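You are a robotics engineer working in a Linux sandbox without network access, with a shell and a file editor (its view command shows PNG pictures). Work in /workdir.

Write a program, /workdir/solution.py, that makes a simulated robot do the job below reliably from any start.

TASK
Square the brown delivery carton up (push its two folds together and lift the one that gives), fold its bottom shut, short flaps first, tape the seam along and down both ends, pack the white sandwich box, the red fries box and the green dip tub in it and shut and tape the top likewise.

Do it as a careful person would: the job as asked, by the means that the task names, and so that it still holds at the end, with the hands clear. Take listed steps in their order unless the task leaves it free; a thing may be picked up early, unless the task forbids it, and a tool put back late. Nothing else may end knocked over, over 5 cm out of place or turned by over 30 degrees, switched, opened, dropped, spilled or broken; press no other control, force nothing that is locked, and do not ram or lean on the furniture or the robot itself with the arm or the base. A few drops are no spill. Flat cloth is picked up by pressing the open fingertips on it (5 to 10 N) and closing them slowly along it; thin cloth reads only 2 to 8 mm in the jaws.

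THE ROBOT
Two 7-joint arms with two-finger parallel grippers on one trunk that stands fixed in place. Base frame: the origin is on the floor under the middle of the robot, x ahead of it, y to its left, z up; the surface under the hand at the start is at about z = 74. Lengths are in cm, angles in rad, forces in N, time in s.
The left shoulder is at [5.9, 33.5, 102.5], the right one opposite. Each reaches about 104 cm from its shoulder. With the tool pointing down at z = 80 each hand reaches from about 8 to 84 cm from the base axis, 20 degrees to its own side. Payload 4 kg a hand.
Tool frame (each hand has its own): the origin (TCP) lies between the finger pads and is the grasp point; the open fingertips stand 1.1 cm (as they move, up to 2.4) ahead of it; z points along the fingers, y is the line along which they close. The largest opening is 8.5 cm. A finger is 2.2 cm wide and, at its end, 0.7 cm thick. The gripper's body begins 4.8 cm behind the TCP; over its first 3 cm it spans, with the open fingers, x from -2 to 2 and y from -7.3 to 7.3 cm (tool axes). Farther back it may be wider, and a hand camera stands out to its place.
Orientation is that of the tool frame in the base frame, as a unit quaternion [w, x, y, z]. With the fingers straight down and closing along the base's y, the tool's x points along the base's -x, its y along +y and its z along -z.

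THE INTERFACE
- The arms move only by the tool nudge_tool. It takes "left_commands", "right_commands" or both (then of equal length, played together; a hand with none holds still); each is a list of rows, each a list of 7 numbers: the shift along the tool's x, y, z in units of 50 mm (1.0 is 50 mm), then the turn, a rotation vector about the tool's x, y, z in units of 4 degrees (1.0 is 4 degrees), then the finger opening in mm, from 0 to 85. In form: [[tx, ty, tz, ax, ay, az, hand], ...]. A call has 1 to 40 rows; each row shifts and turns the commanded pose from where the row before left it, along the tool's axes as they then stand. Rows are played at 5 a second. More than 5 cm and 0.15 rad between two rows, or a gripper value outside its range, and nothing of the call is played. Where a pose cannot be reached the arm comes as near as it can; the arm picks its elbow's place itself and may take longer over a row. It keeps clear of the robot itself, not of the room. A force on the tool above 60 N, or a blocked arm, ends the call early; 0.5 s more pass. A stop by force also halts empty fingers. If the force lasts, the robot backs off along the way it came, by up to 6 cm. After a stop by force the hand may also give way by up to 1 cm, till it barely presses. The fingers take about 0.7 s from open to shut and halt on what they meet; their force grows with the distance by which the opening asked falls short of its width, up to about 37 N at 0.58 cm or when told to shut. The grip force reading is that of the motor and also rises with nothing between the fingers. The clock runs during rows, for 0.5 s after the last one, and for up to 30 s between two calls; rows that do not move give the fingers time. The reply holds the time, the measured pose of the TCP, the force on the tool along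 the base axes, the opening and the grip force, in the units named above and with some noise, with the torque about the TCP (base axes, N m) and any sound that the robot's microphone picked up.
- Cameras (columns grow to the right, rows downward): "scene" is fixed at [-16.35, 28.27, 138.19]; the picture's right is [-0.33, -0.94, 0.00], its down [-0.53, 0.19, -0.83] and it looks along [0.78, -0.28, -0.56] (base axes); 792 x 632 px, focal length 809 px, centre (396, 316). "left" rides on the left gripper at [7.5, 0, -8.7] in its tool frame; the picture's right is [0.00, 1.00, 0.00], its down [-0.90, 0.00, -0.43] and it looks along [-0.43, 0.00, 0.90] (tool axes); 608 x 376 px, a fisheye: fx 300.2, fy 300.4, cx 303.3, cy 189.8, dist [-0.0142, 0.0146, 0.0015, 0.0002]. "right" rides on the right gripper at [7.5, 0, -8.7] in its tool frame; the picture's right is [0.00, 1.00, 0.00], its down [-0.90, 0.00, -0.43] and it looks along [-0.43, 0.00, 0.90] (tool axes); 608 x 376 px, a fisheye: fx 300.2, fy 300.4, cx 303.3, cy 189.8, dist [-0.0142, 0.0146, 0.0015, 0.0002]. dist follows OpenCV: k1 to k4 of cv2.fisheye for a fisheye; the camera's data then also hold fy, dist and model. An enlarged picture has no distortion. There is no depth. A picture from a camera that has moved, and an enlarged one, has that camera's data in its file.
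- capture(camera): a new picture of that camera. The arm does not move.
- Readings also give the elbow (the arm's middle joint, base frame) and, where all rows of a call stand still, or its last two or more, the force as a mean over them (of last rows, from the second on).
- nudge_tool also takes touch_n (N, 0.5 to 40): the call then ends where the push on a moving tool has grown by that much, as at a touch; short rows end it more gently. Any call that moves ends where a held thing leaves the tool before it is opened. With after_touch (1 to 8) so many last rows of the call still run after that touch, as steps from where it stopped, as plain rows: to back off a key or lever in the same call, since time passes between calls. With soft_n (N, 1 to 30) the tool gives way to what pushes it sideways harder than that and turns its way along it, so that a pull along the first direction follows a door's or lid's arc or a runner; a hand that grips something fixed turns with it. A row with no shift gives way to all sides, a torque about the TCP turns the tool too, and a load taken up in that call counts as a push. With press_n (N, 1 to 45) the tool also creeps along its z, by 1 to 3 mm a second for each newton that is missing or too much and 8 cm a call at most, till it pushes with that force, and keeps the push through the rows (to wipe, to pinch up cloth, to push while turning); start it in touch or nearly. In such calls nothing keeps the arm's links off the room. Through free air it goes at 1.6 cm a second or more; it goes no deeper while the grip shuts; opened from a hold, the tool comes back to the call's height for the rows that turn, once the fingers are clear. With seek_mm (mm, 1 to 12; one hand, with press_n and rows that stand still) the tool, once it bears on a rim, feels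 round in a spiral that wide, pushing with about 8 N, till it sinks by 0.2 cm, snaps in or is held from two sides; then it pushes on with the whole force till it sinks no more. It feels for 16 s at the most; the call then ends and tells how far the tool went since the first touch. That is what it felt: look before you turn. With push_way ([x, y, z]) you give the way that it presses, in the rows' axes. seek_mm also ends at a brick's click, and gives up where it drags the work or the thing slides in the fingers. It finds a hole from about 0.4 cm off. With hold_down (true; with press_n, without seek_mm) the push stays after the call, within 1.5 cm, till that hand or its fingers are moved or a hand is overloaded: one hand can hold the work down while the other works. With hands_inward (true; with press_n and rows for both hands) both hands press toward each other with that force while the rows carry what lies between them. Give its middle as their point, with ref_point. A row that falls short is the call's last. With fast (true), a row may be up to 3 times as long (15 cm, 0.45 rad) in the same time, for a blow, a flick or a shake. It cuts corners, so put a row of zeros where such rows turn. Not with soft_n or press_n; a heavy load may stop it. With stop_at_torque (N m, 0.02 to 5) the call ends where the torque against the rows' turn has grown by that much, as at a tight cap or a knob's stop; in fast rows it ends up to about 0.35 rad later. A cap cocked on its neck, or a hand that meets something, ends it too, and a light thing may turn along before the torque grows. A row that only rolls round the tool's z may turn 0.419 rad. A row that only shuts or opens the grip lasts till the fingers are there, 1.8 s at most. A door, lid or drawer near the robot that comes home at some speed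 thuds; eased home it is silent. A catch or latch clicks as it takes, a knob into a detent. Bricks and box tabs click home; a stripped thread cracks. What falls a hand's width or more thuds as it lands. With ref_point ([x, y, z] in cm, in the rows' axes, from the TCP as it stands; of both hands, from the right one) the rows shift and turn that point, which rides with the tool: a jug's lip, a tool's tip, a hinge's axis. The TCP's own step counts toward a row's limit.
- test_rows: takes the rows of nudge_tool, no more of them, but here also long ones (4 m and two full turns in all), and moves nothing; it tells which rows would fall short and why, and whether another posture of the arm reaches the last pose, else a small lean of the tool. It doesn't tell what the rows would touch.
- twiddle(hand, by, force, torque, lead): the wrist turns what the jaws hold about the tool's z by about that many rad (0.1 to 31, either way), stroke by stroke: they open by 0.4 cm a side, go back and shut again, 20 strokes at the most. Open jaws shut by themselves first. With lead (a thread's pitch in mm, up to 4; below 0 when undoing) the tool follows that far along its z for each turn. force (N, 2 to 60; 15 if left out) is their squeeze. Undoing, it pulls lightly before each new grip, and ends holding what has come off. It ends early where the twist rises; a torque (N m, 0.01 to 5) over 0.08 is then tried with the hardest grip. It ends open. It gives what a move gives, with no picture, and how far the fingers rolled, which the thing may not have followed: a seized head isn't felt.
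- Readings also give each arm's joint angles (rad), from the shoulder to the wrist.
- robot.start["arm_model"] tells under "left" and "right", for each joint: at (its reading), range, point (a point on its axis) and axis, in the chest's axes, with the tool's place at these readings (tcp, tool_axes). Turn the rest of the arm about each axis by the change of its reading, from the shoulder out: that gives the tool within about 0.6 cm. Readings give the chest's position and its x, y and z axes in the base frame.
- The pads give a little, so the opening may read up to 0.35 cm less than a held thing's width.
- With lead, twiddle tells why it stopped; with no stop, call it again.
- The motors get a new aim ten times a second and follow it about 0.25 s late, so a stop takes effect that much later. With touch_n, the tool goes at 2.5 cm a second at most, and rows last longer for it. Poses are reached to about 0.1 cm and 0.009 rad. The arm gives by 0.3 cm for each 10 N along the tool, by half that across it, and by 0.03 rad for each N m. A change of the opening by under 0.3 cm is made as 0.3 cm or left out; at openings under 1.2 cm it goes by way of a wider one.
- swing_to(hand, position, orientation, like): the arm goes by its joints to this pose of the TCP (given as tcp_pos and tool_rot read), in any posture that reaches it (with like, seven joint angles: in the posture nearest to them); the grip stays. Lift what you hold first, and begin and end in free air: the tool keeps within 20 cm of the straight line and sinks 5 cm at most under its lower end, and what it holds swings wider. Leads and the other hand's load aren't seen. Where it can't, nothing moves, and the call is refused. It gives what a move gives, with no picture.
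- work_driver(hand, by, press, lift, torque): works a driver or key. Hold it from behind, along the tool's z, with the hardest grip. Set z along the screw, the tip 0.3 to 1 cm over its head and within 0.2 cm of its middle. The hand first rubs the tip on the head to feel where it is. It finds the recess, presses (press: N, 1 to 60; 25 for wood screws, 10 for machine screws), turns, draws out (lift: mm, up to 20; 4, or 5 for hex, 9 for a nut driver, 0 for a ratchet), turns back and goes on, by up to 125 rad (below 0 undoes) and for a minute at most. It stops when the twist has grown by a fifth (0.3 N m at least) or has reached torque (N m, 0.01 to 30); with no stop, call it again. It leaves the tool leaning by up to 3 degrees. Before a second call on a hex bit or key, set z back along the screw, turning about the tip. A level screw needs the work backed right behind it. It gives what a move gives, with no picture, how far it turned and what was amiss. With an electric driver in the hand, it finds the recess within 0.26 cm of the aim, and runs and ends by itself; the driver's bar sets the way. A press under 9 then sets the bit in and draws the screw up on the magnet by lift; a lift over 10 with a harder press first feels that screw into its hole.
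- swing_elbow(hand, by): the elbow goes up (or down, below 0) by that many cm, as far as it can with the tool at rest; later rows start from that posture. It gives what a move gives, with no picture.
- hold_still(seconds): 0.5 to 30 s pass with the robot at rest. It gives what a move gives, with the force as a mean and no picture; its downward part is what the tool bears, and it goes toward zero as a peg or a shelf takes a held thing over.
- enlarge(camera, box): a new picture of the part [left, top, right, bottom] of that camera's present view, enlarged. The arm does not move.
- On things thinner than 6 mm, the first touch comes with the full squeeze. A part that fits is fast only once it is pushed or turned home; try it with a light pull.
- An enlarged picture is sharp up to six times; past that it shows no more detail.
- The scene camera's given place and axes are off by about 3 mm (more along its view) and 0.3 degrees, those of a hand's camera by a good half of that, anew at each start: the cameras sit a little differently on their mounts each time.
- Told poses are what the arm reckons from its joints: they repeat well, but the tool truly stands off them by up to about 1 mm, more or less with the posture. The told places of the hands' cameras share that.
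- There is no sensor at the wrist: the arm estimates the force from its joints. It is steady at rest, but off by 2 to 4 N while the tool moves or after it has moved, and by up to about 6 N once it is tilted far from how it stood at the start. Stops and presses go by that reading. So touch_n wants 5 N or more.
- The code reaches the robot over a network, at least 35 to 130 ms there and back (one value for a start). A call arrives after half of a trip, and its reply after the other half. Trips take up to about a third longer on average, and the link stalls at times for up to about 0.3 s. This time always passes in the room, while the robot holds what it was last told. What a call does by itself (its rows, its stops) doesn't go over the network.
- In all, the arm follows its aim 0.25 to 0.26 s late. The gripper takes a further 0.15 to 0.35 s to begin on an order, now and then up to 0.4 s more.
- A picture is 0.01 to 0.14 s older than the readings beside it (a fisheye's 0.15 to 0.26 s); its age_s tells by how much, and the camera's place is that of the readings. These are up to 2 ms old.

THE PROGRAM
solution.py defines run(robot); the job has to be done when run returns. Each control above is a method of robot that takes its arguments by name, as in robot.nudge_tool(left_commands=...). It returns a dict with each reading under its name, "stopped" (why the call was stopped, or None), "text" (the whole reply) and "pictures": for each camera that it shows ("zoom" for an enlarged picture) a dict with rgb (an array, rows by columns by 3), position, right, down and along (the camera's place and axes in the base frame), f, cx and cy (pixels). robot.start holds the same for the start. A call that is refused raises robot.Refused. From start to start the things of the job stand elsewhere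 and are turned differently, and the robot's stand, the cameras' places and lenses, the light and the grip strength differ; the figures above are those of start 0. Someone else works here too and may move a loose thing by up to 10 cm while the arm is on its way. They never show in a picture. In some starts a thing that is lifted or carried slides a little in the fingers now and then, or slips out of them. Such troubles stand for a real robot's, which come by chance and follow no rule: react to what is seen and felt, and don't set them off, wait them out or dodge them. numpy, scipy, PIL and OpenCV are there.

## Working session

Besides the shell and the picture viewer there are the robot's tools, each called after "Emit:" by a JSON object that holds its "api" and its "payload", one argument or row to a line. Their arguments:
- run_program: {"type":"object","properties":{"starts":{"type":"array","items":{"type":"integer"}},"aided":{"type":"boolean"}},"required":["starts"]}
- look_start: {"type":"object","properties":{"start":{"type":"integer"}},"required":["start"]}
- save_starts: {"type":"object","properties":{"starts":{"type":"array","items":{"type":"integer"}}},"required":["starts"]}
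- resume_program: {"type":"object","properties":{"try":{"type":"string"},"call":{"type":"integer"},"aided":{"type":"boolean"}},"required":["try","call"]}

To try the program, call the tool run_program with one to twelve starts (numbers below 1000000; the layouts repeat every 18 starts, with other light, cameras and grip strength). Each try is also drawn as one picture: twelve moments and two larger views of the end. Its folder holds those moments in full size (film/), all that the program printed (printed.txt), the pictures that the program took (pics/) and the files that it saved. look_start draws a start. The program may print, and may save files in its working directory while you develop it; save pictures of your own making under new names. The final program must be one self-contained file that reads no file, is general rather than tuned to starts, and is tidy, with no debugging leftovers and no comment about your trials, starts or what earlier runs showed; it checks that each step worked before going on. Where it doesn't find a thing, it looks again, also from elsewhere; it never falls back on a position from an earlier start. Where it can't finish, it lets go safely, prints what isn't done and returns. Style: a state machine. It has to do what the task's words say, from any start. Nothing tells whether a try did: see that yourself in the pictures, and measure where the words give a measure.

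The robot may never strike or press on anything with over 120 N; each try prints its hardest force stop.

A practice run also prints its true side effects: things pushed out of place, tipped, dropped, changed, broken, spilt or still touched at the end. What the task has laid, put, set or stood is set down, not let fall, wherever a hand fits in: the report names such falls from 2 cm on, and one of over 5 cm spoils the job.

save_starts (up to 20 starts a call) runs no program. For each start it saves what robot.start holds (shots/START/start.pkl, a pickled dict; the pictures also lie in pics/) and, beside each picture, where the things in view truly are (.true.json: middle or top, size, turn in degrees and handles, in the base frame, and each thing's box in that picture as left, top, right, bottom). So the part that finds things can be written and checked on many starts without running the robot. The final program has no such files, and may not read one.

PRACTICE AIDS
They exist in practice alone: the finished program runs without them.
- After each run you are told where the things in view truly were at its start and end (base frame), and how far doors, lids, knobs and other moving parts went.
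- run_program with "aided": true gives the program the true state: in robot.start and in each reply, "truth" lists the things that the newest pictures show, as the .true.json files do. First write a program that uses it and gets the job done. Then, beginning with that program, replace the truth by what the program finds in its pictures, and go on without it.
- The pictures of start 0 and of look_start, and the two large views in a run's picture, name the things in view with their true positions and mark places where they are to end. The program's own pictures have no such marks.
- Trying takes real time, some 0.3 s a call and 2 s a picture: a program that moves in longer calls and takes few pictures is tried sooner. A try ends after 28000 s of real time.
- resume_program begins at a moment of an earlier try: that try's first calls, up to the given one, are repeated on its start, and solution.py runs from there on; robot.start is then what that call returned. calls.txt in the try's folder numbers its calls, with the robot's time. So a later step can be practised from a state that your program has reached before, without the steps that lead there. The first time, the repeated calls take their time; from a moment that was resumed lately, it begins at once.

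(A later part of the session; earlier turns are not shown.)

```bash
cd /workdir && cat src/40_poses*
```

```text
# ---------------------------------------------------------------- tool poses, in the carton's axes

def fingertips(axes, point, corner):
    """Shut fingers with one corner or edge of their end at the point."""
    return Pose(point - axes @ vec(1.1 * corner[0], 0.7 * corner[1], 2.3), axes, 0)


def pushing(axes, point, push):
    """Shut fingers with the part of their end that leads a push at the point."""
    return fingertips(axes, point, np.clip(8 * push @ axes, -1, 1))


def at_fold(side, x, z, lean, tilt=25):
    """A fingertip's corner against the left (-1) or right (1) end of the carton as it is squared."""
    return fingertips(rot(X, tilt) @ rot(Y, side * lean) @ aimed(-Z, Y), vec(x, 0, z), (-1, -side))


def fold_posture(flat):
    """Lean and tilt with which the right hand reaches the flat's right fold."""
    postures = [(10, 25), (10, 35), (10, 45), (6, 45), (2, 45), (-3, 45), (-3, 52)]
    return next((p for p in postures if stretch('right', flat @ at_fold(1, 31, 4, *p)) < REACH - 1), postures[-1])


def at_left_wall(angle):
    """A fingertip low on the left wall of the lying carton, whose walls stand at the angle."""
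    c, s = cos_sin(angle)
    return at_fold(-1, -12 + 4 * c - 0.4 * s, 0.4 + 4 * s + 0.4 * c, np.interp(angle, [90, 135], [45, 70]))


def at_right_wall(angle, tilt):
    c, s = cos_sin(angle)
    return at_fold(1, 12 + 15.2 * c + 0.4 * s, 0.4 + 15.2 * s - 0.4 * c, 16, tilt)


def least_tilt(box, pose, reach=REACH - 3):
    """The least tilt toward the robot with which the right arm reaches a pose."""
    return next((tilt for tilt in range(25, 60, 5) if stretch('right', box @ pose(tilt)) < reach), 60)


def turner(middle, roll, gap):
    """Both left fingertips on the left wall, the hand rolled toward the robot about the carton's length."""
    c, s = cos_sin(55)
    inward = rot(X, roll) @ -Z
    axes = aimed(c * X + s * inward, -X)
    return Pose(middle - (HALF_LENGTH + gap) * X - axes @ vec(-1.1, 0, 1.87), axes, 60)


def pivot(middle, tilt, gap):
    """One right fingertip's corner on the right wall, for the carton to turn about."""
    axes = rot(X, tilt) @ rot(Y, 28) @ aimed(-Z, X) @ rot(Z, 12)
    return pushing(axes, middle + (HALF_LENGTH + gap) * X, -X)


def at_short_flap(side, deck, angle):
    """Shut fingers behind a short flap that is folded in by the angle."""
    c, s = cos_sin(angle)
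    along, push = vec(-side * s, 0, c), vec(-side * c, 0, -s)
    lean, tilt = np.interp(angle, [0, 60, 130], [12, 18, 12]), np.interp(angle, [0, 90], [28, 17])
    axes = rot(X, tilt) @ rot(Y, side * lean) @ aimed(-Z, X)
    return pushing(axes, vec(side * 12.15, 1.2, deck - 0.6) + 6.3 * along - 0.2 * push, push)


def on_short_flaps(deck, height):
    """Open fingers with a tip over each short flap, beside the far wall."""
    axes = rot(X, 12) @ aimed(-Z, Y)
    return Pose(vec(0, 5.7, deck + height) - 1.1 * axes[:, 2], axes, 85)


def at_long_flap(side, deck, angle, grip, back=0.0):
    """Fingers astride the left end of the near (-1) or far (1) long flap, folded in by the angle."""
    c, s = cos_sin(angle)
    along = vec(0, -side * s, c)
    place = vec(-11.8 - back, side * 8.7, deck - 0.2) + 6.6 * along
    return Pose(place, aimed(X - 0.27 * along, along), grip)


def on_long_flaps(deck, height, grip=80):
    """Open fingers with a tip over each long flap."""
    axes = rot(Y, -40) @ aimed(-Z, X)
    return Pose(vec(-5.5, 0, deck + height) - axes @ vec(-1.1, 0, 1.3), axes, grip)


def beside_seam(deck, height):
    """Shut fingers on the far flap, out of the tape gun's way."""
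    axes = rot(Z, -32) @ rot(Y, -47) @ aimed(-Z, X)
    return pushing(axes, vec(-6.5, 6.2, deck + height), -Z)


def watching(hand, deck):
    """A camera on the carton from beyond the hand's end of it."""
    if hand == 'left':
        return Pose(vec(-23, -2, deck + 7), aimed(vec(1, 0.1, -0.4), Z), 85)
    return Pose(vec(18, -5, deck + 12), rot(X, 25) @ rot(Y, 20) @ aimed(-Z, X), 85)


def overlooking(hand, point, hands):
    """In the base's axes: a camera high over the point; two hands keep apart."""
    axes = rot(Y, -30) @ aimed(-Z, X)
    return within_reach(hand, Pose(vec(point[0] - 6, point[1] - 14 * SIDE[hand] * (hands - 1), TABLE + 36), axes, 85))


def parked(hand):
    """In the base's axes: a hand out of the other's way."""
    return Pose(vec(42, -48 * SIDE[hand], TABLE + 36), rot(Y, -15) @ aimed(-Z, X))


def taping(x, z, lean):
    """The gun over the seam with its roller at the place, the handle leaning leftward by the angle."""
    axes = rot(Y, -lean) @ np.column_stack([-Z, X, -Y])
    return Pose(vec(x, 0, z) - axes @ ROLLER, axes)


def gun_grip(skew=0.0):
    """The tool on the handle, in the gun's axes."""
    return Pose(GUN_GRIP, rot(Z, skew) @ aimed(X - Z, -X))


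def gun_skew(gun):
    """The least skew of the fingers on the handle with which the right arm reaches it."""
    return min(range(-39, 40, 3), key=lambda skew: abs(skew) + 20 * excess(stretch('right', gun @ gun_grip(skew)) - REACH - 1))


def gun_rest(home):
    """The place nearest to the gun's own at which the right arm can lay it down."""
    def cost(place):
        distance, angle = place.gap(home)
        return distance ** 2 + (angle / 6) ** 2 + 30 * excess(stretch('right', place @ gun_grip()) - REACH - 0.5)

    middle = vec(-3.65, -0.9, 0)
    return min((home @ Pose(middle + vec(x, y, 0) - rot(Z, turn) @ middle, rot(Z, turn))
                for x, y, turn in product(range(-4, 5), range(-4, 5), range(-24, 25, 3)) if x * x + y * y <= 16), key=cost)


def food_grip(name, pitch, roll=0.0, skew=0.0):
    """The tool on a piece of food, in its axes: origin under its middle, x along its length."""
    along = 0.0 if name == TUB else min(0.18 * pitch - 2.2, 0.0)
    axes = rot(Z, skew) @ rot(X, roll) @ rot(Y, -pitch) @ aimed(-Z, X)
    return Pose(vec(along, 0, SIZE[name][2] - 0.8), axes)


def key_poses(turns):
    """The poses that stretch the arms most while the carton stands with one of its ends up."""
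    deck, middle = MIDDLE[turns] + 5.3, vec(0, 0, MIDDLE[turns])
    poses = [('left', turner(middle, -30, 3)), ('left', at_short_flap(-1, deck, 130)),
             ('left', at_long_flap(1, deck, 0, 0)), ('left', at_long_flap(-1, deck, 0, 0, 7)),
             ('left', on_long_flaps(deck, 8)), ('left', beside_seam(deck, 3)),
             ('right', pivot(middle, 35, 3)), ('right', at_short_flap(1, deck, -20)),
             ('right', on_short_flaps(deck, 8))]
    poses += [('right', taping(x, deck + z, lean) @ gun_grip()) for x, z, lean in ((16, -2, -32), (-14, -6, 58))]
    if turns == UPRIGHT:
        poses.append(('right', Pose(vec(4, -1, deck + 10), rot(X, 8) @ aimed(-Z, Y))))
    return poses


class Bench:
    """The free part of the table, and the choice of places on it."""

    SPOTS = [vec(-23.5, y, 0) for y in (-3, 1, 5, 9)]   # beside the carton, for handing food on

    def __init__(self, flat, edge, food):
        self.flat, self.edge = flat, edge
        points = np.array([place.p for place in food.values()])
        row = np.linalg.svd(points[:, :2] - points[:, :2].mean(0))[2][0]
        self.board = Pose.on_table(*points[:, :2].mean(0), heading(row))

    def room(self, points):
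        """Clearance from the table's edge, from the board and from what stands behind and right of the flat."""
        flat = self.flat.local(points)
        return np.minimum.reduce([self.edge.local(points)[..., 1], outside(self.board.local(points), 14.3, 9.3),
                                  18.5 - flat[..., 1], 31 - flat[..., 0]])

    def leaflet(self, points):
        """Distance of points from the space behind the flat, where the leaflet leans."""
        x, y, z = self.flat.local(points).T
        return np.maximum.reduce([0.55 * z - 0.83 * (y - 18.5), z - 27, np.abs(x - 9) - 24])

    def squaring_shift(self, flat):
        """How far the flat has to go to the right for the left hand to keep off the board."""
        hand = np.array([vec(x, y, 0) for x in range(-26, -11, 2) for y in (-9, -4, 2)])
        for shift in range(0, 10):
            if outside(self.board.local(flat.point(hand + shift * X)), 14.3, 9.3).min() > 0:
                return shift
        return 10

    def work_place(self, turns, food, with_spot=False):
        """Where the carton stands best for both arms."""
        x, y, yaw = (a.ravel() for a in np.meshgrid(np.arange(40., 80), np.arange(-40., 15), np.arange(-110., -20, 3)))
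        c, s = cos_sin(yaw)

        def at(p):
            return np.stack([x + c * p[0] - s * p[1], y + s * p[0] + c * p[1], np.full_like(x, TABLE + p[2])], -1)

        def tightest(middle, half_x, half_y):
            ring = [middle + vec(i * half_x, j * half_y, 0) for i, j in product((-1, 0, 1), repeat=2) if i or j]
            return np.min([self.room(at(point)) for point in ring], 0)

        cost = 0.002 * (yaw + 65) ** 2 + 3 * excess(3.5 - tightest(0 * X, HALF_LENGTH, HALF_WIDTH)) ** 2
        for hand, pose in key_poses(turns):
            own, other = (np.linalg.norm(at(pose.wrist) - SHOULDER[h], axis=1)
                          for h in (HANDS if hand == 'left' else HANDS[::-1]))
            cost += 0.1 * excess(own - 62) ** 2 + 2 * excess(own - 68) ** 2
            cost += 0.3 * excess(34 - own) ** 2 + 0.3 * excess(28 - other) ** 2
        for place in food.values():
            dx, dy = place.p[0] - x, place.p[1] - y
            distance = outside(np.stack([c * dx + s * dy, c * dy - s * dx], -1), HALF_LENGTH, HALF_WIDTH)
            cost += excess(14 - distance) ** 2
        if with_spot:
            cost += 2 * excess(2.5 - np.max([tightest(spot, 2.8, 6.8) for spot in self.SPOTS], 0)) ** 2
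        best = cost.argmin()
        return Pose.on_table(x[best], y[best], yaw[best])

    def spot(self, box):
        """The freest place beside the carton for a piece of food, its length across the carton."""
        ring = np.array([vec(2.8 * i, 6.8 * j, 0) for i, j in product((-1, 0, 1), repeat=2)])
        best = max(self.SPOTS, key=lambda spot: min(self.room(box.point(spot + ring)).min(), 4) - 0.02 * abs(spot[1]))
        return box @ Pose(best, rot(Z, 90))


def awkwardness(hand, tool, box):
    """What a tool pose costs in reach, in roll of the wrist and in nearness to the carton."""
    body = np.array([vec(9.8, 0, -8.4), vec(-5.4, 0, -10), vec(0, 7.4, -5), vec(0, -7.4, -5), vec(-4.5, 0, -18)])
    reach = stretch(hand, tool.moved(2 * Z))
    spin = abs(wrap(tool.yaw - heading(tool.wrist - SHOULDER[hand])))
    crowding = excess(2.5 - outside(box.local(tool.point(body)), HALF_LENGTH, HALF_WIDTH).min())
    beyond = excess(reach - REACH) + excess(FOLDED - reach) + excess(spin - 145)
    return 0.03 * spin + 8 * crowding + excess(reach - 66) ** 2 / 2 + excess(36 - reach) + (1000 + beyond) * (beyond > 0)


def choose_grip(hand, name, place, box, for_packing):
    """The most upright grip within reach, as the food's place (turned to suit) and the tool on it; or None."""
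    if name == TUB:
        turns, pitches, rolls, skews = range(0, 360, 15), [36] if for_packing else [15, 25, 36, 45], [0], [0]
    elif for_packing:
        turns, pitches, rolls, skews = (0, 180), (5, 0, 10, 15), (0, -4, 4, -8, 8), [0]
    else:
        turns, pitches, rolls, skews = (0, 180), range(0, 41, 5), range(-28, 29, 4), (0, -12, 12)
    options = []
    for turn, pitch, roll, skew in product(turns, pitches, rolls, skews):
        turned, grip = place @ Pose(0 * X, rot(Z, turn)), food_grip(name, pitch, roll, skew)
        cost = 0.3 * abs(pitch - 5) + abs(roll) + 0.6 * abs(skew) + awkwardness(hand, turned @ grip, box)
        options.append((cost, turned, grip))
    cost, *choice = min(options, key=lambda option: option[0])
    return choice if cost < 1000 else None
```

```bash
cd /workdir && cat src/50_job*
```

```text
# --------------------------------------------------------------------------------------------- job

class Job:
    """The state machine. Each state does one step, checks it and returns the next state."""

    ATTEMPTS = 4

    def __init__(self, robot):
        self.robot = robot
        self.arms = Arms(robot, self.clearance)
        self.eyes = Eyes(robot, self.arms)
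        self.box, self.shape = None, Shape(LYING, shear=FLAT)
        self.bench = self.work = self.gun = self.gun_home = None
        self.food, self.taped = {}, set()
        self.setbacks = Counter()

    def run(self, state):
        while state:
            try:
                state = state()
            except (Trouble, self.robot.Refused) as trouble:
                print(f'{state.__name__}: {trouble}')
                state = self.recover(state, trouble)

    def recover(self, state, trouble):
        """Get clear of everything; then try the step again, or give up."""
        step = state.__name__, self.shape.turns, len(self.food)
        self.setbacks[step] += 1
        if isinstance(trouble, Slip) and trouble.thing == GUN:
            self.gun = Pose.on_table(*trouble.place.p[:2], self.gun.yaw, GUN_HEIGHT)
        elif isinstance(trouble, Slip):
            self.food[trouble.thing] = Pose.on_table(*trouble.place.p[:2], trouble.place.yaw)
        try:
            self.back_off()
        except (Trouble, self.robot.Refused) as trouble:
            print(f'back_off: {trouble}')
        if state == self.give_up:
            return None
        if self.setbacks[step] >= self.ATTEMPTS:
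            return self.give_up
        if state in (self.tape, self.return_gun, self.inspect) and not self.arms.carrying['right']:
            return self.fetch_gun
        return state

    # ------------------------------------------------------------------------------------- helpers

    @property
    def deck(self):
        return MIDDLE[self.shape.turns] + 5.3

    def clearance(self, points):
        """How far points are from the carton, from the leaflet and from what lies low on the table."""
        if not self.bench:
            return points[:, 2] - TABLE - 27
        corners = np.vstack(carton_model(self.shape)['brown'])
        beyond = np.abs(self.box.local(points) - (corners.max(0) + corners.min(0)) / 2) - np.ptp(corners, axis=0) / 2
        carton = np.linalg.norm(excess(beyond), axis=1) + np.minimum(beyond.max(1), 0)
        return np.minimum.reduce([carton, self.bench.leaflet(points), points[:, 2] - TABLE - 5])

    def lead(self, **order):
        """Arms.move with the ways given in the carton's axes."""
        for hand in set(HANDS) & set(order):
            order[hand] = [self.box @ pose for pose in listed(order[hand])]
        self.arms.move(**order)

    def rise(self, *hands, height):
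        """Lift hands that are lower to that height over the table."""
        aims = {hand: self.arms.aim[hand] for hand in hands if self.arms.aim[hand].p[2] < TABLE + height}
        if aims:
            self.arms.move(**{hand: [within_reach(hand, aim.moved(share * (TABLE + height - aim.p[2]) * Z), REACH - 1)
                                     for share in (0.5, 1)] for hand, aim in aims.items()})

    def back_off(self):
        arms = self.arms
        arms.settle(*HANDS)
        for hand in HANDS:
            if not arms.carrying[hand]:
                arms.set_fingers(hand, min(85, 10 * arms.width(hand) + 10))
                arms.shift(step=1, **{hand: -2.5 * arms.aim[hand].R[:, 2] + Z})
        self.rise('left', height=self.deck + 14)
        self.rise('right', height=self.deck + (28 if arms.carrying['right'] == GUN else 14))

    def close_in(self, name, place, find, ways, near=2.0):
        """Go to the start of the ways that suit a thing's place and look, till it is seen in that place."""
        for attempt in range(6):
            hovering = {hand: [within_reach(hand, way[0], REACH), *way[1:]] for hand, way in ways(place).items()}
            self.arms.travel(**hovering)
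            seen = find(place)
            if seen and place.gap(seen)[0] < near and place.gap(seen)[1] < 4 * near:
                return seen
            place = seen or self.look_around(name, place, find, list(hovering))
            if name == CARTON:
                self.box = place
        raise Trouble(f'the {name} does not stay in one place')

    def look_around(self, name, place, find, hands):
        """Look for a thing again from higher up and from other sides."""
        for offset in (vec(-8, 0, 0), vec(-4, 9, 0), vec(-4, -9, 0)):
            self.arms.travel(**{hand: overlooking(hand, place.p + offset, len(hands)) for hand in hands})
            seen = find(place)
            if seen:
                return seen
        raise Trouble(f'the {name} is not to be seen')

    def find_carton(self, near=2.0, **ways):
        """Go to the start of ways given in the carton's axes and see where it stands."""
        self.box = self.close_in(CARTON, self.box, lambda guess: self.eyes.carton(guess, self.shape),
                                 lambda box: {hand: [box @ pose for pose in listed(way)] for hand, way in ways.items()}, near)

    def watch(self):
        """Turn both hands' cameras on the carton."""
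        self.arms.travel(**{hand: within_reach(hand, self.box @ watching(hand, self.deck)) for hand in HANDS})

    def looks_like(self, *shapes):
        """Take on the likeliest of the shapes and tell if it is the first."""
        self.shape, self.box = self.eyes.likeliest(self.box, shapes)
        return self.shape == shapes[0]

    # ------------------------------------------------------------------------- finding and squaring

    def survey(self):
        found = self.eyes.survey()
        for place in (vec(55, 15, 0), vec(62, -15, 0), vec(70, -35, 0), None):
            missing = [name for name in (CARTON, GUN, *SIZE) if name not in found]
            if not missing:
                break
            if place is None:
                raise Trouble('not found: ' + ', '.join(missing))
            self.arms.travel(**{hand: overlooking(hand, place, 2) for hand in HANDS})
            found = {**found, **self.eyes.survey()}
        self.box, self.gun = found.pop(CARTON), found.pop(GUN)
        self.food = {name: found[name] for name in SIZE}
        self.bench = Bench(self.box, self.eyes.table_edge(self.box), self.food)
        return self.square

    def square(self):
        """Push the folds together, lift the right one, and work the creases till the walls stay square."""
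        arms = self.arms
        self.looks_like(*(Shape(LYING, shear) for shear in (FLAT, 15, 30, 45, 60, 75, 90)))
        start = self.shape.shear

        def plan(flat):
            shift = self.bench.squaring_shift(flat) * excess(1 - start / 60)
            return shift, *fold_posture(flat), least_tilt(flat, lambda tilt: at_right_wall(80, tilt).moved(vec(shift + 1, 0, 2)), REACH)

        def folds(angle, gap=0.0):
            c, s = cos_sin(angle)
            slid = shift * np.clip((angle - 25) / 65, 0, 1)
            push = np.interp(angle, [FLAT, 15, 30, 50, 90], [0.6, 1.2, 0.9, 0.3, 0])
            return (at_fold(-1, slid - 11.8 - gap, np.interp(angle, [FLAT, 40, 90], [0.42, 0.45, 0.9]),
                            np.interp(angle, [FLAT, 15, 40, 90], [12, 14, 16, 32])),
                    at_fold(1, slid + 12 + 17 * c - push + 1.3 * gap, 0.32 + 17 * s,
                            np.interp(angle, [15, 90], [lean, 16]), np.interp(angle, [30, 90], [tilt, wall_tilt])))

        shift, lean, tilt, wall_tilt = plan(self.box)
        left, right = folds(start, 1.5)
        self.find_carton(left=[left.moved(10 * Z), left, at_left_wall(135).moved(shift * X)],
                         right=[right.moved(10 * Z), right, folds(90)[1]])
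        shift, lean, tilt, wall_tilt = plan(self.box)
        left, right = folds(start, 1.5)
        self.lead(step=2, hold=1, left=[left.moved(2.5 * Z), left], right=[right.moved(2.5 * Z), right])
        left, right = folds(start)
        self.lead(step=0.3, left=left, right=right)
        for angles in ((15, 20), (25, 30), (35, 40), (45, 50), range(55, 91, 5)):
            way = [folds(angle) for angle in angles if angle > start]
            if way:
                self.lead(step=0.7, left=[pair[0] for pair in way], right=[pair[1] for pair in way])
                if arms.squeeze(self.box) > 32:
                    raise Trouble('the folds do not give')
        self.box, self.shape = self.box.moved(shift * self.box.R[:, 0]), Shape(LYING)
        self.lead(step=0.6, right=[at_right_wall(90, wall_tilt).moved(vec(1, 0, z)) for z in (1.5, 0)])
        angles = range(90, 136, 5)
        self.lead(step=0.8, left=[at_left_wall(a) for a in angles], right=[at_right_wall(a, wall_tilt) for a in angles])
        arms.wait(10)
        self.lead(step=1, right=[at_right_wall(angle, wall_tilt) for angle in range(130, 79, -10)])
        self.lead(step=1.5, right=[at_right_wall(80, wall_tilt).moved(vec(1, 0, z)) for z in (0, 3)])
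        self.watch()
        if not self.looks_like(*(Shape(LYING, shear) for shear in (90, 60, 30, FLAT))):
            raise Trouble('the carton does not stay square')
        self.work = self.bench.work_place(BOTTOM_UP, self.food)
        return self.turn

    # ------------------------------------------------------------------------------------- turning

    def turn(self):
        """Give the carton a quarter turn away from the robot, on its way to the work place."""
        before = self.shape
        self.carry(self.box.toward(self.work, 0.5) if before.turns == BOTTOM_UP else self.work, 90)
        if not self.looks_like(Shape(before.turns + 1), before):
            raise Trouble('the carton has not turned')
        return {BOTTOM_UP: self.fold_short, ON_ITS_SIDE: self.turn, UPRIGHT: self.pack}[self.shape.turns]

    def carry(self, goal, angle):
        """Take the carton between both hands and set it down at the goal, turned by 0 or 90 degrees."""
        turns = self.shape.turns
        heights = MIDDLE[turns], MIDDLE[turns + angle // 90]
        offset = {ON_ITS_SIDE: -2 * Y, UPRIGHT: 2 * Z}.get(turns, 0 * Z)

        def hands(box, *stages):
            """Both ways through stages of share of the way, lift and gap."""
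            tilts = [least_tilt(place, lambda tilt: pivot((height + 4) * Z, tilt, 3)) for place, height in zip((box, goal), heights)]
            ways = {'left': [], 'right': []}
            for share, lift, gap in stages:
                c, s = cos_sin(share * angle)
                middle = (heights[0] * c + heights[1] * s + lift) * Z + rot(X, -share * angle) @ offset
                place = box.toward(goal, share)
                ways['left'].append(place @ turner(middle, 15 + angle * (0.5 - share), gap))
                ways['right'].append(place @ pivot(middle, tilts[0] + share * (tilts[1] - tilts[0]), gap))
            return ways

        def go(*stages, **order):
            self.arms.move(**hands(self.box, *stages), **order)

        aloft = [(share, 1.2 if angle else 2, -0.5) for share in np.linspace(0, 1, 13)]
        self.box = self.close_in(CARTON, self.box, lambda guess: self.eyes.carton(guess, self.shape),
                                 lambda box: hands(box, (0, 4, 5), *aloft[::3], (1, 4, 5)))
        go((0, 0, 2), step=2)
        go((0, 0, -0.5), step=0.4, hold=3)
        if self.arms.spread(self.box) < 0.2:
            go((0, 0, 4), step=1)
            raise Trouble('the hands do not feel the carton')
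        go(*aloft, step=1, turn=4)
        go((1, 0.1, -0.5), step=0.3, hold=2)
        go((1, 0.1, 1), step=0.4)
        go((1, 0.1, 4), (1, 4, 5), step=2, hold=1)
        self.box = goal

    def put_right(self):
        """Carry the carton back to the work place if it has left it. Tells whether it had."""
        distance, angle = self.box.gap(self.work)
        if distance > 4 or angle > 12:
            self.carry(self.work, 0)
            return True
        return False

    # ------------------------------------------------------------------------------------- folding

    def fold_short(self):
        """Press both short flaps in past level, so that they stay nearly flat."""
        deck, deepest = self.deck, 130 if self.shape.turns == BOTTOM_UP else 120

        def flaps(angles, shift=0 * X):
            return {hand: [at_short_flap(SIDE[hand], deck, angle).moved(shift * vec(SIDE[hand], 1, 1)) for angle in angles]
                    for hand in HANDS}

        hovers = flaps([-20], vec(2, 0, 5))
        self.find_carton(**{hand: hovers[hand] + way for hand, way in flaps([0, 60, deepest]).items()})
        if self.put_right():
            return self.fold_short
        self.lead(step=2, **flaps([-20]))
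        self.lead(step=1, **flaps(range(-10, deepest + 1, 10)))
        self.arms.wait(10)
        self.lead(step=1.2, **flaps(range(deepest - 10, 49, -10)))
        self.lead(step=2, **{hand: way + hovers[hand] for hand, way in flaps([20], 2 * Z).items()})
        self.watch()
        if not self.looks_like(self.shape._replace(short=77), self.shape._replace(short=20)):
            raise Trouble('the short flaps do not stay down')
        return self.fold_long

    def fold_long(self):
        """Crease the next long flap over the short ones, which the right hand holds down for the first."""
        arms, deck = self.arms, self.deck
        side, name = (-1, 'near') if self.shape.near < 30 else (1, 'far')
        rest = getattr(self.shape, name)

        def flap(angles, grip=0, back=0.0):
            return [at_long_flap(side, deck, angle, grip, back) for angle in angles]

        holder = [on_short_flaps(deck, height) for height in (12, 3, -1.5)] if side < 0 else watching('right', deck)
        self.find_carton(left=flap([rest], 40, 7) + flap([rest, 75]), right=holder)
        if self.put_right():
            return self.fold_long
        self.lead(step=2, left=flap([rest], 40, 7) + flap([rest], 40))
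        arms.set_fingers('left', 0)
        if not 0.1 < arms.width('left') < 0.9:
            raise Trouble(f'the fingers missed the {name} flap')
        if side < 0:
            self.lead(step=1.5, hold=2, right=holder)
        self.lead(left=flap(range(rest + 5, 46, 5)))
        if side < 0:
            self.lead(step=2, right=[holder[0], holder[0].moved(12 * X)])
        self.lead(left=flap(range(50, 76, 5)))
        arms.wait(8)
        self.lead(left=flap(range(70, 39, -5)))
        arms.set_fingers('left', 30)
        self.lead(hold=1, left=flap([40], 40, 7))
        if not self.looks_like(self.shape._replace(**{name: 38}), self.shape._replace(**{name: 5})):
            raise Trouble(f'the {name} flap has sprung back')
        return self.fold_long if self.shape.far < 30 else self.fetch_gun

    # -------------------------------------------------------------------------------------- taping

    def fetch_gun(self):
        arms = self.arms

        def way(gun):
            skew = gun_skew(gun)
            grip = (gun @ gun_grip(skew)).opened(55 + 0.6 * abs(skew))
            return {'right': [grip.moved(height * Z) for height in (7, 4, 0)]}

        if not arms.carrying['right']:
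            self.gun = self.close_in(GUN, self.gun, self.eyes.gun, way)
            self.gun_home = self.gun_home or self.gun
            arms.move(step=2, hold=1, right=way(self.gun)['right'][1:])
            arms.set_fingers('right', 0)
            if abs(arms.width('right') - HANDLE) > 0.25:
                arms.set_fingers('right', 70)
                raise Trouble('the fingers missed the handle')
            arms.carrying['right'], arms.held['right'] = GUN, gun_grip()
            arms.move(step=0.7, right=[within_reach('right', arms.aim['right'].moved(lift * Z), LADEN) for lift in (1, 3)])
        return self.return_gun if self.shape.turns in self.taped else self.tape

    def roller(self, *spots):
        """The tool's poses for spots of the gun's roller: its x, the gun's lean, its height over the carton's top."""
        return [taping(x, self.deck + z, lean) @ self.arms.held['right'] for x, lean, z in spots]

    def tape(self):
        """Hold the long flaps shut and roll the tape up the right end, along the seam and down the left end."""
        deck = self.deck
        self.find_carton(left=[on_long_flaps(deck, 12), on_long_flaps(deck, 0), beside_seam(deck, 0)],
                         right=self.roller((22, -15, 1), (13, -32, -TAIL), (11, 8, 1), (-12, 28, 1), (-13, 58, -TAIL)))
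        self.lead(step=2, left=[on_long_flaps(deck, 12), on_long_flaps(deck, 7)])
        self.lead(step=1, left=on_long_flaps(deck, 0))
        self.lead(step=0.4, hold=3, left=on_long_flaps(deck, -2.2))

        self.lead(step=1.5, right=self.roller((19, -32, -TAIL), (14.8, -32, -TAIL)))
        spot = self.roll(self.land(vec(14.5, -32, -TAIL), -X), -X, *[(0, 0, TAIL / 2 - 0.1)] * 2)
        self.lead(step=0.7, turn=5, right=self.roller(spot + (1.5, 7, 0.4), spot + (1.5, 22, 2.8), (11.4, 8, 2.6)))
        spot = self.roll(self.land(vec(11.4, 8, 2), -Z), -Z, *[(-2.8, 0, 0)] * 3)
        self.lead(step=0.7, left=on_long_flaps(deck, 2, 85))
        self.lead(left=[on_long_flaps(deck, 3, 0).moved(-3 * X), beside_seam(deck, 3)])
        self.lead(step=0.5, hold=3, left=[beside_seam(deck, 0), beside_seam(deck, -1.5)])
        spot = self.roll(spot, -Z, *[(-3, 4, 0)] * 5)
        self.lead(step=0.7, turn=5, right=self.roller(spot + (-0.4, 2, 1.3), spot + (-3, 12, 1.1), (-15.2, 58, -1)))
        spot = self.roll(self.land(vec(-14.5, 58, -1), X), X, *[(0, 0, 0.5 - TAIL / 2)] * 2)
        self.cut_tape(spot)

        self.shape = Shape(self.shape.turns, short=90, near=90, far=90)
        self.taped.add(self.shape.turns)
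        self.lead(step=1, left=beside_seam(deck, 4))
        self.lead(left=beside_seam(deck, 8).moved(-10 * X))
        return self.return_gun

    def pressing(self, push):
        """Whether the roller bears on the carton as hard as it may."""
        return -self.arms.force('right') @ self.box.R @ push > 12 or self.arms.width('right') > HANDLE + 0.12

    def land(self, spot, push):
        """Bring the roller onto the card till tape is heard to come off. Tells the spot at which it then is."""
        for _ in range(14):
            self.lead(step=0.5, hold=2, right=self.roller(spot))
            if self.pressing(push):
                return spot
            if 'rip' in self.arms.heard:
                return spot + 0.25 * push
            spot = spot + 0.25 * push
        raise Trouble('the roller does not meet the carton')

    def roll(self, spot, push, *strokes):
        """Roll on by strokes, pressing just so hard that tape comes off in each."""
        for stroke in strokes:
            self.lead(step=0.6, hold=2, right=self.roller(spot, spot + stroke))
            spot = spot + stroke
            if self.pressing(push):
                spot = spot - 0.2 * push
            elif 'rip' not in self.arms.heard:
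                spot = self.land(spot + 0.25 * push, push)
        return spot

    def cut_tape(self, spot):
        """Lean the blade onto the tape, then take the gun back over the carton."""
        for lean in (49, 45, 41, 37, 33):
            self.lead(turn=2, hold=2, right=self.roller((spot[0], lean, spot[2])))
            if self.arms.heard.endswith('snap'):
                break
        self.lead(step=0.7, right=self.roller((-16.5, lean, spot[2])))
        self.lead(right=self.roller((-17, 24, 4), (20, 0, 5)))

    def return_gun(self):
        self.gun = gun_rest(self.gun_home)
        self.set_down('right', self.gun)
        if not self.eyes.gun(self.gun):
            raise Trouble('the tape gun is not lying in its place')
        return self.inspect

    def inspect(self):
        """See that the flaps are shut and that the tape runs along the seam and down both ends."""
        self.watch()
        shut = self.looks_like(self.shape, Shape(self.shape.turns, short=77, near=38, far=38))
        if not shut or not self.eyes.taped(self.box, self.deck):
            self.taped.remove(self.shape.turns)
            raise Trouble('the tape does not cover the seam and both ends')
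        if self.shape.turns == UPRIGHT:
            return self.finish
        far = any(not choose_grip('right', name, place, self.box, True) for name, place in self.food.items())
        self.work = self.bench.work_place(UPRIGHT, self.food, far)
        return self.turn

    # ------------------------------------------------------------------------------------- packing

    def pack(self):
        """Put the next piece of food in; the left hand passes on what the right cannot reach."""
        arms, name = self.arms, next(iter(self.food))
        lowered, final = STOWAGE[name]

        def berth(x, height=0.0):
            return Pose(vec(x, 0, FLOOR + height), rot(Z, 0 if name == TUB else 90))

        def stowed(x, height):
            return berth(x, height) @ arms.held['right']

        if not arms.carrying['right']:
            self.put_right()
            if arms.carrying['left'] or not choose_grip('right', name, self.food[name], self.box, True):
                self.pass_on(name)
            self.park('left')
            self.pick('right', name)
        self.find_carton(right=[stowed(lowered, 21), stowed(lowered, 0)])
        self.lead(step=1.5, right=[stowed(lowered, 21), stowed(lowered, 1)])
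        self.lead(step=0.4, hold=2, right=[stowed(lowered, 0.4), stowed(final, 0.4), stowed(final, 0)])
        self.release('right')
        self.lead(step=2, hold=1, right=stowed(final, 21))
        if not self.eyes.inside(name, self.box @ berth(final), self.box):
            raise Trouble(f'the {name} is not in the carton')
        del self.food[name]
        return self.pack if self.food else self.fold_short

    def park(self, hand):
        self.arms.travel(**{hand: parked(hand)})

    def pass_on(self, name):
        arms = self.arms
        if not arms.carrying['left']:
            arms.travel(right=within_reach('right', self.box @ watching('right', self.deck)))
            self.pick('left', name, 8)
        spot = self.bench.spot(self.box)
        turns = range(0, 360, 15) if name == TUB else (0, 180)
        spot = min((spot @ Pose(0 * X, rot(Z, turn)) for turn in turns),
                   key=lambda place: awkwardness('left', place @ arms.held['left'], self.box))
        self.set_down('left', spot)
        self.food[name] = spot

    def pick(self, hand, name, lift=22):
        arms = self.arms

        def grip(place):
            choice = choose_grip(hand, name, place, self.box, hand == 'right')
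            if not choice:
                self.food[name] = place
                raise Trouble(f'the {hand} hand does not reach the {name}')
            return choice

        def way(place):
            turned, held = grip(place)
            return {hand: [(turned @ held).moved(height * Z).opened(78) for height in (8, 0)]}

        self.food[name] = self.close_in(name, self.food[name], lambda guess: self.eyes.food(name, guess), way)
        self.food[name], held = grip(self.food[name])
        tool = self.food[name] @ held
        arms.travel(**{hand: [tool.moved(5 * Z), tool]})
        arms.move(step=1.5, hold=1, **{hand: tool})
        arms.set_fingers(hand, 10 * SIZE[name][1] / abs(held.R[1, 1]) - 5)
        if arms.reading[hand + '_finger_force'] < 8:
            arms.set_fingers(hand, 78)
            raise Trouble(f'the fingers missed the {name}')
        arms.carrying[hand], arms.held[hand] = name, held
        arms.shift(step=0.7, **{hand: 2 * Z})
        self.rise(hand, height=tool.p[2] - TABLE + lift)

    def set_down(self, hand, place):
        """Put what a hand carries at the place and lift the hand off it."""
        arms = self.arms
        tool, reach = place @ arms.held[hand], LADEN if arms.carrying[hand] == GUN else REACH
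        arms.travel(**{hand: [within_reach(hand, tool.moved(7 * Z), reach), tool]})
        arms.move(step=1.2, **{hand: [within_reach(hand, tool.moved(2.5 * Z), reach), tool.moved(0.8 * Z)]})
        arms.move(step=0.3, hold=2, **{hand: tool})
        self.release(hand)
        arms.move(step=1.5, hold=1, **{hand: [tool.moved(3 * Z), within_reach(hand, tool.moved(7 * Z), REACH)]})

    def release(self, hand):
        self.arms.carrying[hand] = None
        self.arms.set_fingers(hand, max(50, 10 * self.arms.width(hand) + 8))

    # -------------------------------------------------------------------------------------- ending

    def finish(self):
        self.arms.travel(**{hand: parked(hand) for hand in HANDS})
        print('The carton is packed and taped.')

    def give_up(self):
        """Set down what the hands hold and tell what is left to do."""
        steps = {'squaring the carton': self.work, 'taping its bottom': BOTTOM_UP in self.taped,
                 'packing it': self.bench and not self.food, 'taping its top': UPRIGHT in self.taped}
        print('Not done: ' + (', '.join(step for step, done in steps.items() if not done) or 'tidying up'))
        for hand, thing in self.arms.carrying.items():
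            if thing:
                self.set_down(hand, gun_rest(self.gun_home) if thing == GUN else self.food[thing])


def run(robot):
    job = Job(robot)
    job.run(job.survey)
```

```bash
cd /workdir && cat dev/hook.py && cat build.sh rl.sh dry.sh vt.sh && ls dev runs
```

```text
# ======================================================================================== dev hook
import json, pickle, sys, time, traceback
np.set_printoptions(precision=2, suppress=True, linewidth=200)
LOGF = open('log.txt', 'w')
def log(*a):
    print(*a, file=LOGF); LOGF.flush()
_print = print
def f3(v, n=1): return '(' + ' '.join(f'{x:.{n}f}' for x in v) + ')'
TN = {SANDWICH: 'white sandwich box', FRIES: 'red fries box', TUB: 'green dip tub', GUN: 'red tape gun'}

class Tap:
    """wraps the robot: logs each call, keeps the truth"""
    def __init__(s, robot):
        s.r = robot; s.start = robot.start; s.Refused = robot.Refused; s.truth = {}; s.n = 0; s.job = None; s.fresh = set(); s.inhand = {}
        s.take(robot.start); s.last = robot.start
    def take(s, r):
        if 'left_tcp_pos' in r: s.fresh = set()
        for t in r.get('truth', []) or []:
            k = t['name'].replace('brown delivery carton', 'C'); s.truth[k] = t; s.fresh.add(k)
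        if 'left_tcp_pos' in r: s.last = r
    def where(s):
        f = sys._getframe(2); out = []
        while f:
            if isinstance(f.f_locals.get('self'), Job) and f.f_code.co_name not in ('lead', 'go', 'run', '<lambda>', 'state'):
                out.append(f'{f.f_code.co_name}:{f.f_lineno - JOB0}')
            f = f.f_back
        return '<'.join(out[:2])
    def brief(s):
        o = ''
        for k, t in s.truth.items():
            if 'now' in t and abs(t['now']) > 1.5 and 'back wall' not in k and 'right wall' not in k:
                if 'bottom' in k and s.job and s.job.shape.turns > 1 and abs(t['now'] - 90) < 2: continue
                o += f" {''.join(w[0] if w != 'back' else 'K' for w in k.split()[1:])}={t['now']:.0f}"
        tb = true_box(s)
        if tb and s.job and s.job.box:
            o += f" d{f3(s.job.box.local(tb.p)[:2])} {wrap(tb.yaw - s.job.box.yaw):.0f} t{s.truth['C'].get('tilt')}"
        if s.job:
            for h, thing in s.job.arms.carrying.items():
                if thing and TN[thing] in s.fresh:
                    w, x, y, z = s.last[h + '_tool_rot']; P = Pose(np.array(s.last[h + '_tcp_pos']), Rotation.from_quat([x, y, z, w]).as_matrix())
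                    o += f" in{f3(P.local(np.array(s.truth[TN[thing]]['centre'])))}"
        return o
    def slide(s):
        for h, thing in s.job.arms.carrying.items() if s.job else ():
            if not thing: s.inhand.pop(h, None)
            elif TN[thing] in s.fresh:
                w, x, y, z = s.last[h + '_tool_rot']; P = Pose(np.array(s.last[h + '_tcp_pos']), Rotation.from_quat([x, y, z, w]).as_matrix())
                now = P.local(np.array(s.truth[TN[thing]]['centre'])); was = s.inhand.get(h)
                if was is None or np.linalg.norm(now - was) > .4:
                    s.inhand[h] = now
                    if was is not None: log(f'   SLIDE {thing} {f3(was)} -> {f3(now)}')
                    if STUB: record(s.job.eyes, 'hand', {h: s.capture(camera=h)['pictures'][h]}, name=thing, inhand=now)
    def __getattr__(s, name):
        def call(**kw):
            s.n += 1
            try: r = getattr(s.r, name)(**kw)
            except s.Refused as e:
                log(f'[{s.n}] {s.where()} REFUSED {name} {e}'); s.n -= 1; raise
            s.take(r)
            if name in ('capture', 'enlarge', 'test_rows'): return r
            o = f"[{s.n}] {r['time_s']:.0f}s {s.where()}" + ('' if name == 'nudge_tool' else ' ' + name)
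            B = s.job.box if s.job and s.job.box else Pose(vec(0, 0, 0), np.eye(3))
            for h in HANDS:
                if h + '_commands' in kw or kw.get('hand') == h:
                    p = np.array(r[h + '_tcp_pos']); aim = s.job.arms.aim[h]
                    o += f" |{h[0]} p{f3(B.local(p))} e{f3((p - aim.p) @ B.R)} F{f3(np.array(r[h + '_ft_force']) @ B.R, 0)}"
                    if s.job.arms.carrying[h] == GUN and s.where().split(':')[0] in ('land', 'roll', 'cut_tape', 'tape', ''):
                        w, x, y, z = r[h + '_tool_rot']; G = Pose(p, Rotation.from_quat([x, y, z, w]).as_matrix()) @ s.job.arms.held[h].inverse()
                        o += f" ROL{f3(B.local(G.point(ROLLER)) - s.job.deck * Z, 2)} M{f3(np.array(r[h + '_moment']) @ B.R, 2)}"
                    if r[h + '_width'] > .05: o += f" w{r[h + '_width']:.2f}/{r[h + '_finger_force']:.0f}"
                    o += ' q' + f3(r[h + '_joint angles'])
                    if kw.get('like'): o += ' like' + f3(np.array(r[h + '_joint angles']) - kw['like'])
            if r.get('stopped'): o += ' STOP ' + str(r['stopped'])[:150]
            extra = [l[:150] for l in r['text'].split('\n') if not l.startswith(('time_s', 'left_', 'right_', 'chest', 'left joints', 'right joints', 'stop'))]
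            b = s.brief()
            log(o + (' ' + str(extra) if extra else '') + (' =>' + b if b != getattr(s, 'lastb', None) else '')); s.lastb = b
            s.slide()
            return r
        return call

def true_box(tap):
    t = tap.truth
    if 'C' not in t: return None
    c = t['C']
    if 'C left wall' in t and 'C right wall' in t and t['C left wall']['now'] > 70 and c['tilt'] > 20:
        l, r = np.array(t['C left wall']['centre']), np.array(t['C right wall']['centre'])
        yaw = heading(r - l); 
        if c['tilt'] > 80 and c['tilt'] < 100 and abs(wrap(c['yaw'] - yaw, 180)) < 8: yaw += wrap(c['yaw'] - yaw, 180)
        return Pose.on_table(*((l + r) / 2)[:2], yaw)
    return Pose.on_table(*c['centre'][:2], c['yaw'])
def true_shape(tap):
    t = tap.truth; c = t['C']
    lw = t['C left wall']['now'] if 'C left wall' in t else 2
    z = c['centre'][2] - TABLE
    turns = LYING if z < 2.5 else UPRIGHT if z < 8 else BOTTOM_UP if z < 15.5 else ON_ITS_SIDE
    end = 'bottom' if turns == BOTTOM_UP else 'top'
    g = lambda n: t.get(f'C {n} {end} flap', {}).get('now', 0)
    near, far = ('front', 'back') if turns == BOTTOM_UP else ('back', 'front')
    return Shape(turns, lw, min(g('left'), g('right')), g(near), g(far))
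def true_thing(tap, name):
    t = tap.truth.get(TN[name])
    if not t: return None
    if name == GUN:
        return Pose.on_table(*t['centre'][:2], t['yaw'], GUN_HEIGHT) @ Pose(vec(3.65, .9, 0), np.eye(3))
    return Pose.on_table(*t['centre'][:2], t['yaw'], t['foot_top_z'][0] - TABLE)

RECORDS = []
def record(eyes, kind, pics, **kw):
    tap = eyes.robot; out = {}
    for cam, p in pics.items():
        out[cam] = {k: v for k, v in p.items() if k != 'rgb'}
        out[cam]['png'] = cv2.imencode('.png', np.ascontiguousarray(p['rgb']), [cv2.IMWRITE_PNG_COMPRESSION, 1])[1]
    plain = lambda v: ('Pose', v.p, v.R) if isinstance(v, Pose) else ('Shape', *v) if isinstance(v, Shape) else [plain(x) for x in v] if isinstance(v, (list, tuple)) else v
    rec = dict(kind=kind, n=tap.n, where=tap.where(), pics=out, truth=dict(tap.truth), fresh=set(tap.fresh), carrying=dict(eyes.arms.carrying), held=plain([eyes.arms.held[h] for h in HANDS]),
               reading={k: v for k, v in tap.last.items() if k not in ('pictures', 'truth')}, **{k: plain(v) for k, v in kw.items()})
    pickle.dump(rec, open(f'look_{tap.n:04d}_{kind}.pkl', 'wb'))

RealEyes = Eyes
_best_fit = best_fit; AG = []
def best_fit(*a):
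    r = _best_fit(*a); AG.append(agreement(a[0], a[1], r)); return r
class CamTap:
    def __init__(s, tap): s.tap = tap; s.pics = {}
    def capture(s, camera):
        r = s.tap.capture(camera=camera); s.pics[camera] = r['pictures'][camera]; return r
    def __getattr__(s, n): return getattr(s.tap, n)
class TruthEyes(RealEyes):
    """real vision, checked against the truth; with STUB the truth is used"""
    def __init__(s, robot, arms):
        RealEyes.__init__(s, CamTap(robot), arms)
    def both(s, kind, real, truth, period=360, **kw):
        AG.clear(); t0 = time.process_time()
        try: seen = real()
        except Exception:
            if not STUB: raise
            log(traceback.format_exc()); seen = None
        record(s, kind, {c: s.robot.pics[c] for c in s.views}, **kw)
        t = truth() if s.robot.truth else None
        o = f'   see {kind} {kw.get("name", "")}'
        if isinstance(seen, Pose): o += f' {f3(seen.p[:2])} {seen.yaw:.0f}' + (f' err{f3(t.local(seen.p)[:2])} {wrap(seen.yaw - t.yaw, period):.1f}' if t else '')
        else: o += f' {tuple(seen) if isinstance(seen, Shape) else seen}' + (' WRONG ' + str(t) if t and seen != t else '')
        log(o, f3(AG[-1], 2) if AG else '', f'{time.process_time() - t0:.1f}s')
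        return t if STUB and t else seen
    def survey(s):
        out = RealEyes.survey(s); record(s, 'survey', s.robot.pics)
        log('   survey', {k: (f3(v.p[:2]), round(v.yaw)) for k, v in out.items()})
        if STUB:
            out.update({n: true_thing(s.robot, n) for n in SIZE}); out[CARTON] = true_box(s.robot)
            out.setdefault(GUN, Pose.on_table(95, -25, 45, 3))
        return out
    def carton(s, guess, shape):
        return s.both('carton', lambda: RealEyes.carton(s, guess, shape), lambda: true_box(s.robot), guess=guess, shape=shape)
    def likeliest(s, box, shapes):
        def truth():
            t = true_shape(s.robot)
            return min(shapes, key=lambda x: 1000 * abs(x.turns - t.turns) + sum(abs(a - b) for a, b in zip(x[1:], t[1:])))
        got = []
        def real():
            got.extend(RealEyes.likeliest(s, box, shapes)); return got[0]
        shape = s.both('likeliest', real, truth, guess=box, shapes=list(shapes))
        return shape, true_box(s.robot) if STUB else got[1]
    def taped(s, box, deck):
        return s.both('taped', lambda: RealEyes.taped(s, box, deck), lambda: True, guess=box, deck=deck)
    def gun(s, guess):
        return s.both('gun', lambda: RealEyes.gun(s, guess), lambda: true_thing(s.robot, GUN) if TN[GUN] in s.robot.fresh else None, guess=guess)
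    def food(s, name, guess):
        def truth():
            g = true_thing(s.robot, name)
            return g._replace(R=guess.R) if name == TUB else g @ Pose(0 * X, rot(Z, 180)) if abs(wrap(g.yaw - guess.yaw)) > 90 else g
        return s.both('food', lambda: RealEyes.food(s, name, guess), truth, 180, guess=guess, name=name)
    def inside(s, name, place, box):
        s.look(); r = s.both('inside', lambda: RealEyes.inside(s, name, place, box), lambda: True, guess=box, name=name)
        for n in SIZE:
            t = s.robot.truth.get(TN[n])
            if t and n == name: log('   inside', n, f3(true_box(s.robot).local(np.array(t['centre']))), f"{wrap(t['yaw'] - box.yaw, 180):.0f}", t['tilt'], TN[n] in s.robot.fresh)
        return r

def enc(v):
    if isinstance(v, Pose): return {'~P': [v.p.tolist(), v.R.tolist(), None if v.grip is None else float(v.grip)]}
    if isinstance(v, Shape): return {'~S': [float(x) if isinstance(x, float) else int(x) for x in v]}
    if isinstance(v, Bench): return {'~B': enc(vars(v))}
    if isinstance(v, set): return {'~s': list(v)}
    if isinstance(v, dict): return {k: enc(x) for k, x in v.items()}
    if isinstance(v, np.generic): return v.item()
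    return v
def dec(v):
    if not isinstance(v, dict): return v
    if '~P' in v: return Pose(np.array(v['~P'][0]), np.array(v['~P'][1]), v['~P'][2])
    if '~S' in v: return Shape(*v['~S'])
    if '~s' in v: return set(v['~s'])
    if '~B' in v:
        b = Bench.__new__(Bench); vars(b).update(dec(v['~B'])); return b
    return {k: dec(x) for k, x in v.items()}
STATES = {}
def logged(job, tap, name):
    real = getattr(Job, name)
    def state(self):
        if sys._getframe(1).f_code.co_name == 'run':
            STATES[tap.n] = dict(state=name, job=enc({k: v for k, v in vars(job).items() if k not in ('robot', 'arms', 'eyes', 'setbacks')}),
                                 arms=enc({k: getattr(job.arms, k) for k in ('aim', 'carrying', 'held')}), truth=tap.truth.copy())
            json.dump(STATES, open('states.json', 'w')); log(f'>> {name} at call {tap.n}')
            if name in STOP_AT: return None
        return real(self)
    state.__name__ = name
    setattr(Job, name, state)
def resume(job, tap, robot):
    st = RESUME[min(RESUME, key=lambda t: abs(t - robot.start['time_s']))]
    tap.truth = {**st['truth'], **tap.truth}
    vars(job).update(dec(st['job'])); vars(job.arms).update(dec(st['arms']))
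    if 'experiment' in globals(): return experiment(job, tap)
    job.run(getattr(job, st['state']))

JOB0 = Job.__init__.__code__.co_firstlineno - 8
def run(robot):
    global print, Eyes
    tap = Tap(robot)
    def print(*a, **k):
        _print(*a, **k)
        if not k: log('!!', *a)
    Eyes = TruthEyes
    if 'arm_model' not in robot.start: tap.start = {**tap.hold_still(seconds=0.5), 'arm_model': ARM_MODEL}
    job = Job(tap); tap.job = job
    try:
        for name in ('square', 'turn', 'fold_short', 'fold_long', 'fetch_gun', 'tape', 'return_gun', 'inspect', 'pack', 'finish'): logged(job, tap, name)
        if RESUME: resume(job, tap, robot)
        else: job.run(job.survey)
    except Exception:
        log(traceback.format_exc()); raise
#!/bin/bash
# build.sh            -> final solution.py
# build.sh stub|log [extra.py] [025_start4:123 ...] [stop=inspect,pack] -> with dev hook (resumable at these state entries)
cd /workdir
python3 - "$@" <<'P'
import sys,glob,json,pickle
a=sys.argv[1:]
parts=[open(f).read().rstrip('\n') for f in sorted(glob.glob('src/*.py'))]
s='\n\n\n'.join(parts)+'\n'
if a:
    am=pickle.load(open('shots/0/start.pkl','rb'))['arm_model']; res={}
    for x in a[1:]:
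        if ':' in x:
            run,n=x.split(':'); T={l.split()[0]:float(l.split()[1]) for l in open(f'runs/{run}/calls.txt') if l[0].isdigit()}
            res[T[n]]=json.load(open(f'runs/{run}/states.json'))[n]
    stop=[y for x in a if x.startswith('stop=') for y in x[5:].split(',')]
    s+=f"STUB={a[0]=='stub'}\nRESUME={res}\nSTOP_AT={stop}\nARM_MODEL={am}\n"+open('dev/hook.py').read()
    for f in a[1:]:
        if f.endswith('.py'): s+=open(f).read()
open('solution.py','w').write(s); compile(s,'solution.py','exec'); print(len(s.splitlines()),'lines')
P
#!/bin/bash
# rl.sh RUN_startN fromCall toCall : compact log by call numbers
awk -v a=$2 -v b=$3 '/^\[/{n=substr($1,2)+0} n>=a&&n<=b' runs/$1/log.txt | sed -E "${Q:+s/XXXX//;#}s/ q\([^)]*\)//g; s/ like\([^)]*\)//; s/close_in:[0-9]*<//; s/ e\(-?0\.[01] -?0\.[01] -?0\.[01]\)//g; s/ w8\.5[0-9]\/0//g; s/ p\([^)]*\)( e\([^)]*\))?( F[^)]*\) ROL)/\1\2/; s/ M\([^)]*\)//; s/'hardest press[^']*'//; s/ \[\]//; s/heard: //; s/ t90//; s/hand out of reach, approached as far as the arm can/OOR/; ${F:+s/XXXX//;#}s/=>.* d\(/ d(/" | cut -c1-${W:-200}
#!/bin/bash
cd /workdir; cat src/*.py > tmp/t_dry$$.py; echo 'import os' >> tmp/t_dry$$.py; cat dev/v0.py dev/dry.py >> tmp/t_dry$$.py; OMP_NUM_THREADS=1 python3 tmp/t_dry$$.py "$@"; rm tmp/t_dry$$.py
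#!/bin/bash
cd /workdir; n=$1; shift; cat src/10_geometry.py src/20_arms.py src/3*.py src/40_poses.py dev/v0.py dev/$n.py > tmp/t_$n.py; python3 tmp/t_$n.py "$@"
dev:
dry.py
ed.py
edges.json
exp1.py
exp10.py
exp11.py
exp12.py
exp13.py
exp14.py
exp15.py
exp16.py
exp2.py
exp3.py
exp4.py
exp5.py
exp6.py
exp7.py
exp8.py
exp9.py
hook.py
k1.py
k10.py
k2.py
k3.py
k4.py
k5.py
k6.py
k7.py
k8.py
k9.py
layouts.json
lib.py
p1.py
util.py
v0.py
v1.py
v10.py
v11.py
v12.py
v13.py
v14.py
v15.py
v16.py
v1b.py
v2.py
v3.py
v4.py
v5.py
v6.py
v7.py
v8.py
v9.py
x1.py
x2.py

runs:
002_start4
003_start4
004_start4
005_start12
005_start14
006_start14
007_start12
008_start12
008_start5
009_start12
009_start14
010_start12
011_start12
012_start12
013_start12
014_start12
015_start12
016_start12
017_start12
018_start12
019_start12
020_start12
021_start12
022_start12
023_start0
023_start12
023_start4
024_start1
024_start10
024_start12
024_start15
024_start17
024_start2
024_start4
024_start5
024_start7
025_start7
026_start12
028_start0
028_start11
028_start13
028_start14
028_start15
028_start16
028_start2
028_start3
028_start6
028_start7
028_start8
028_start9
```

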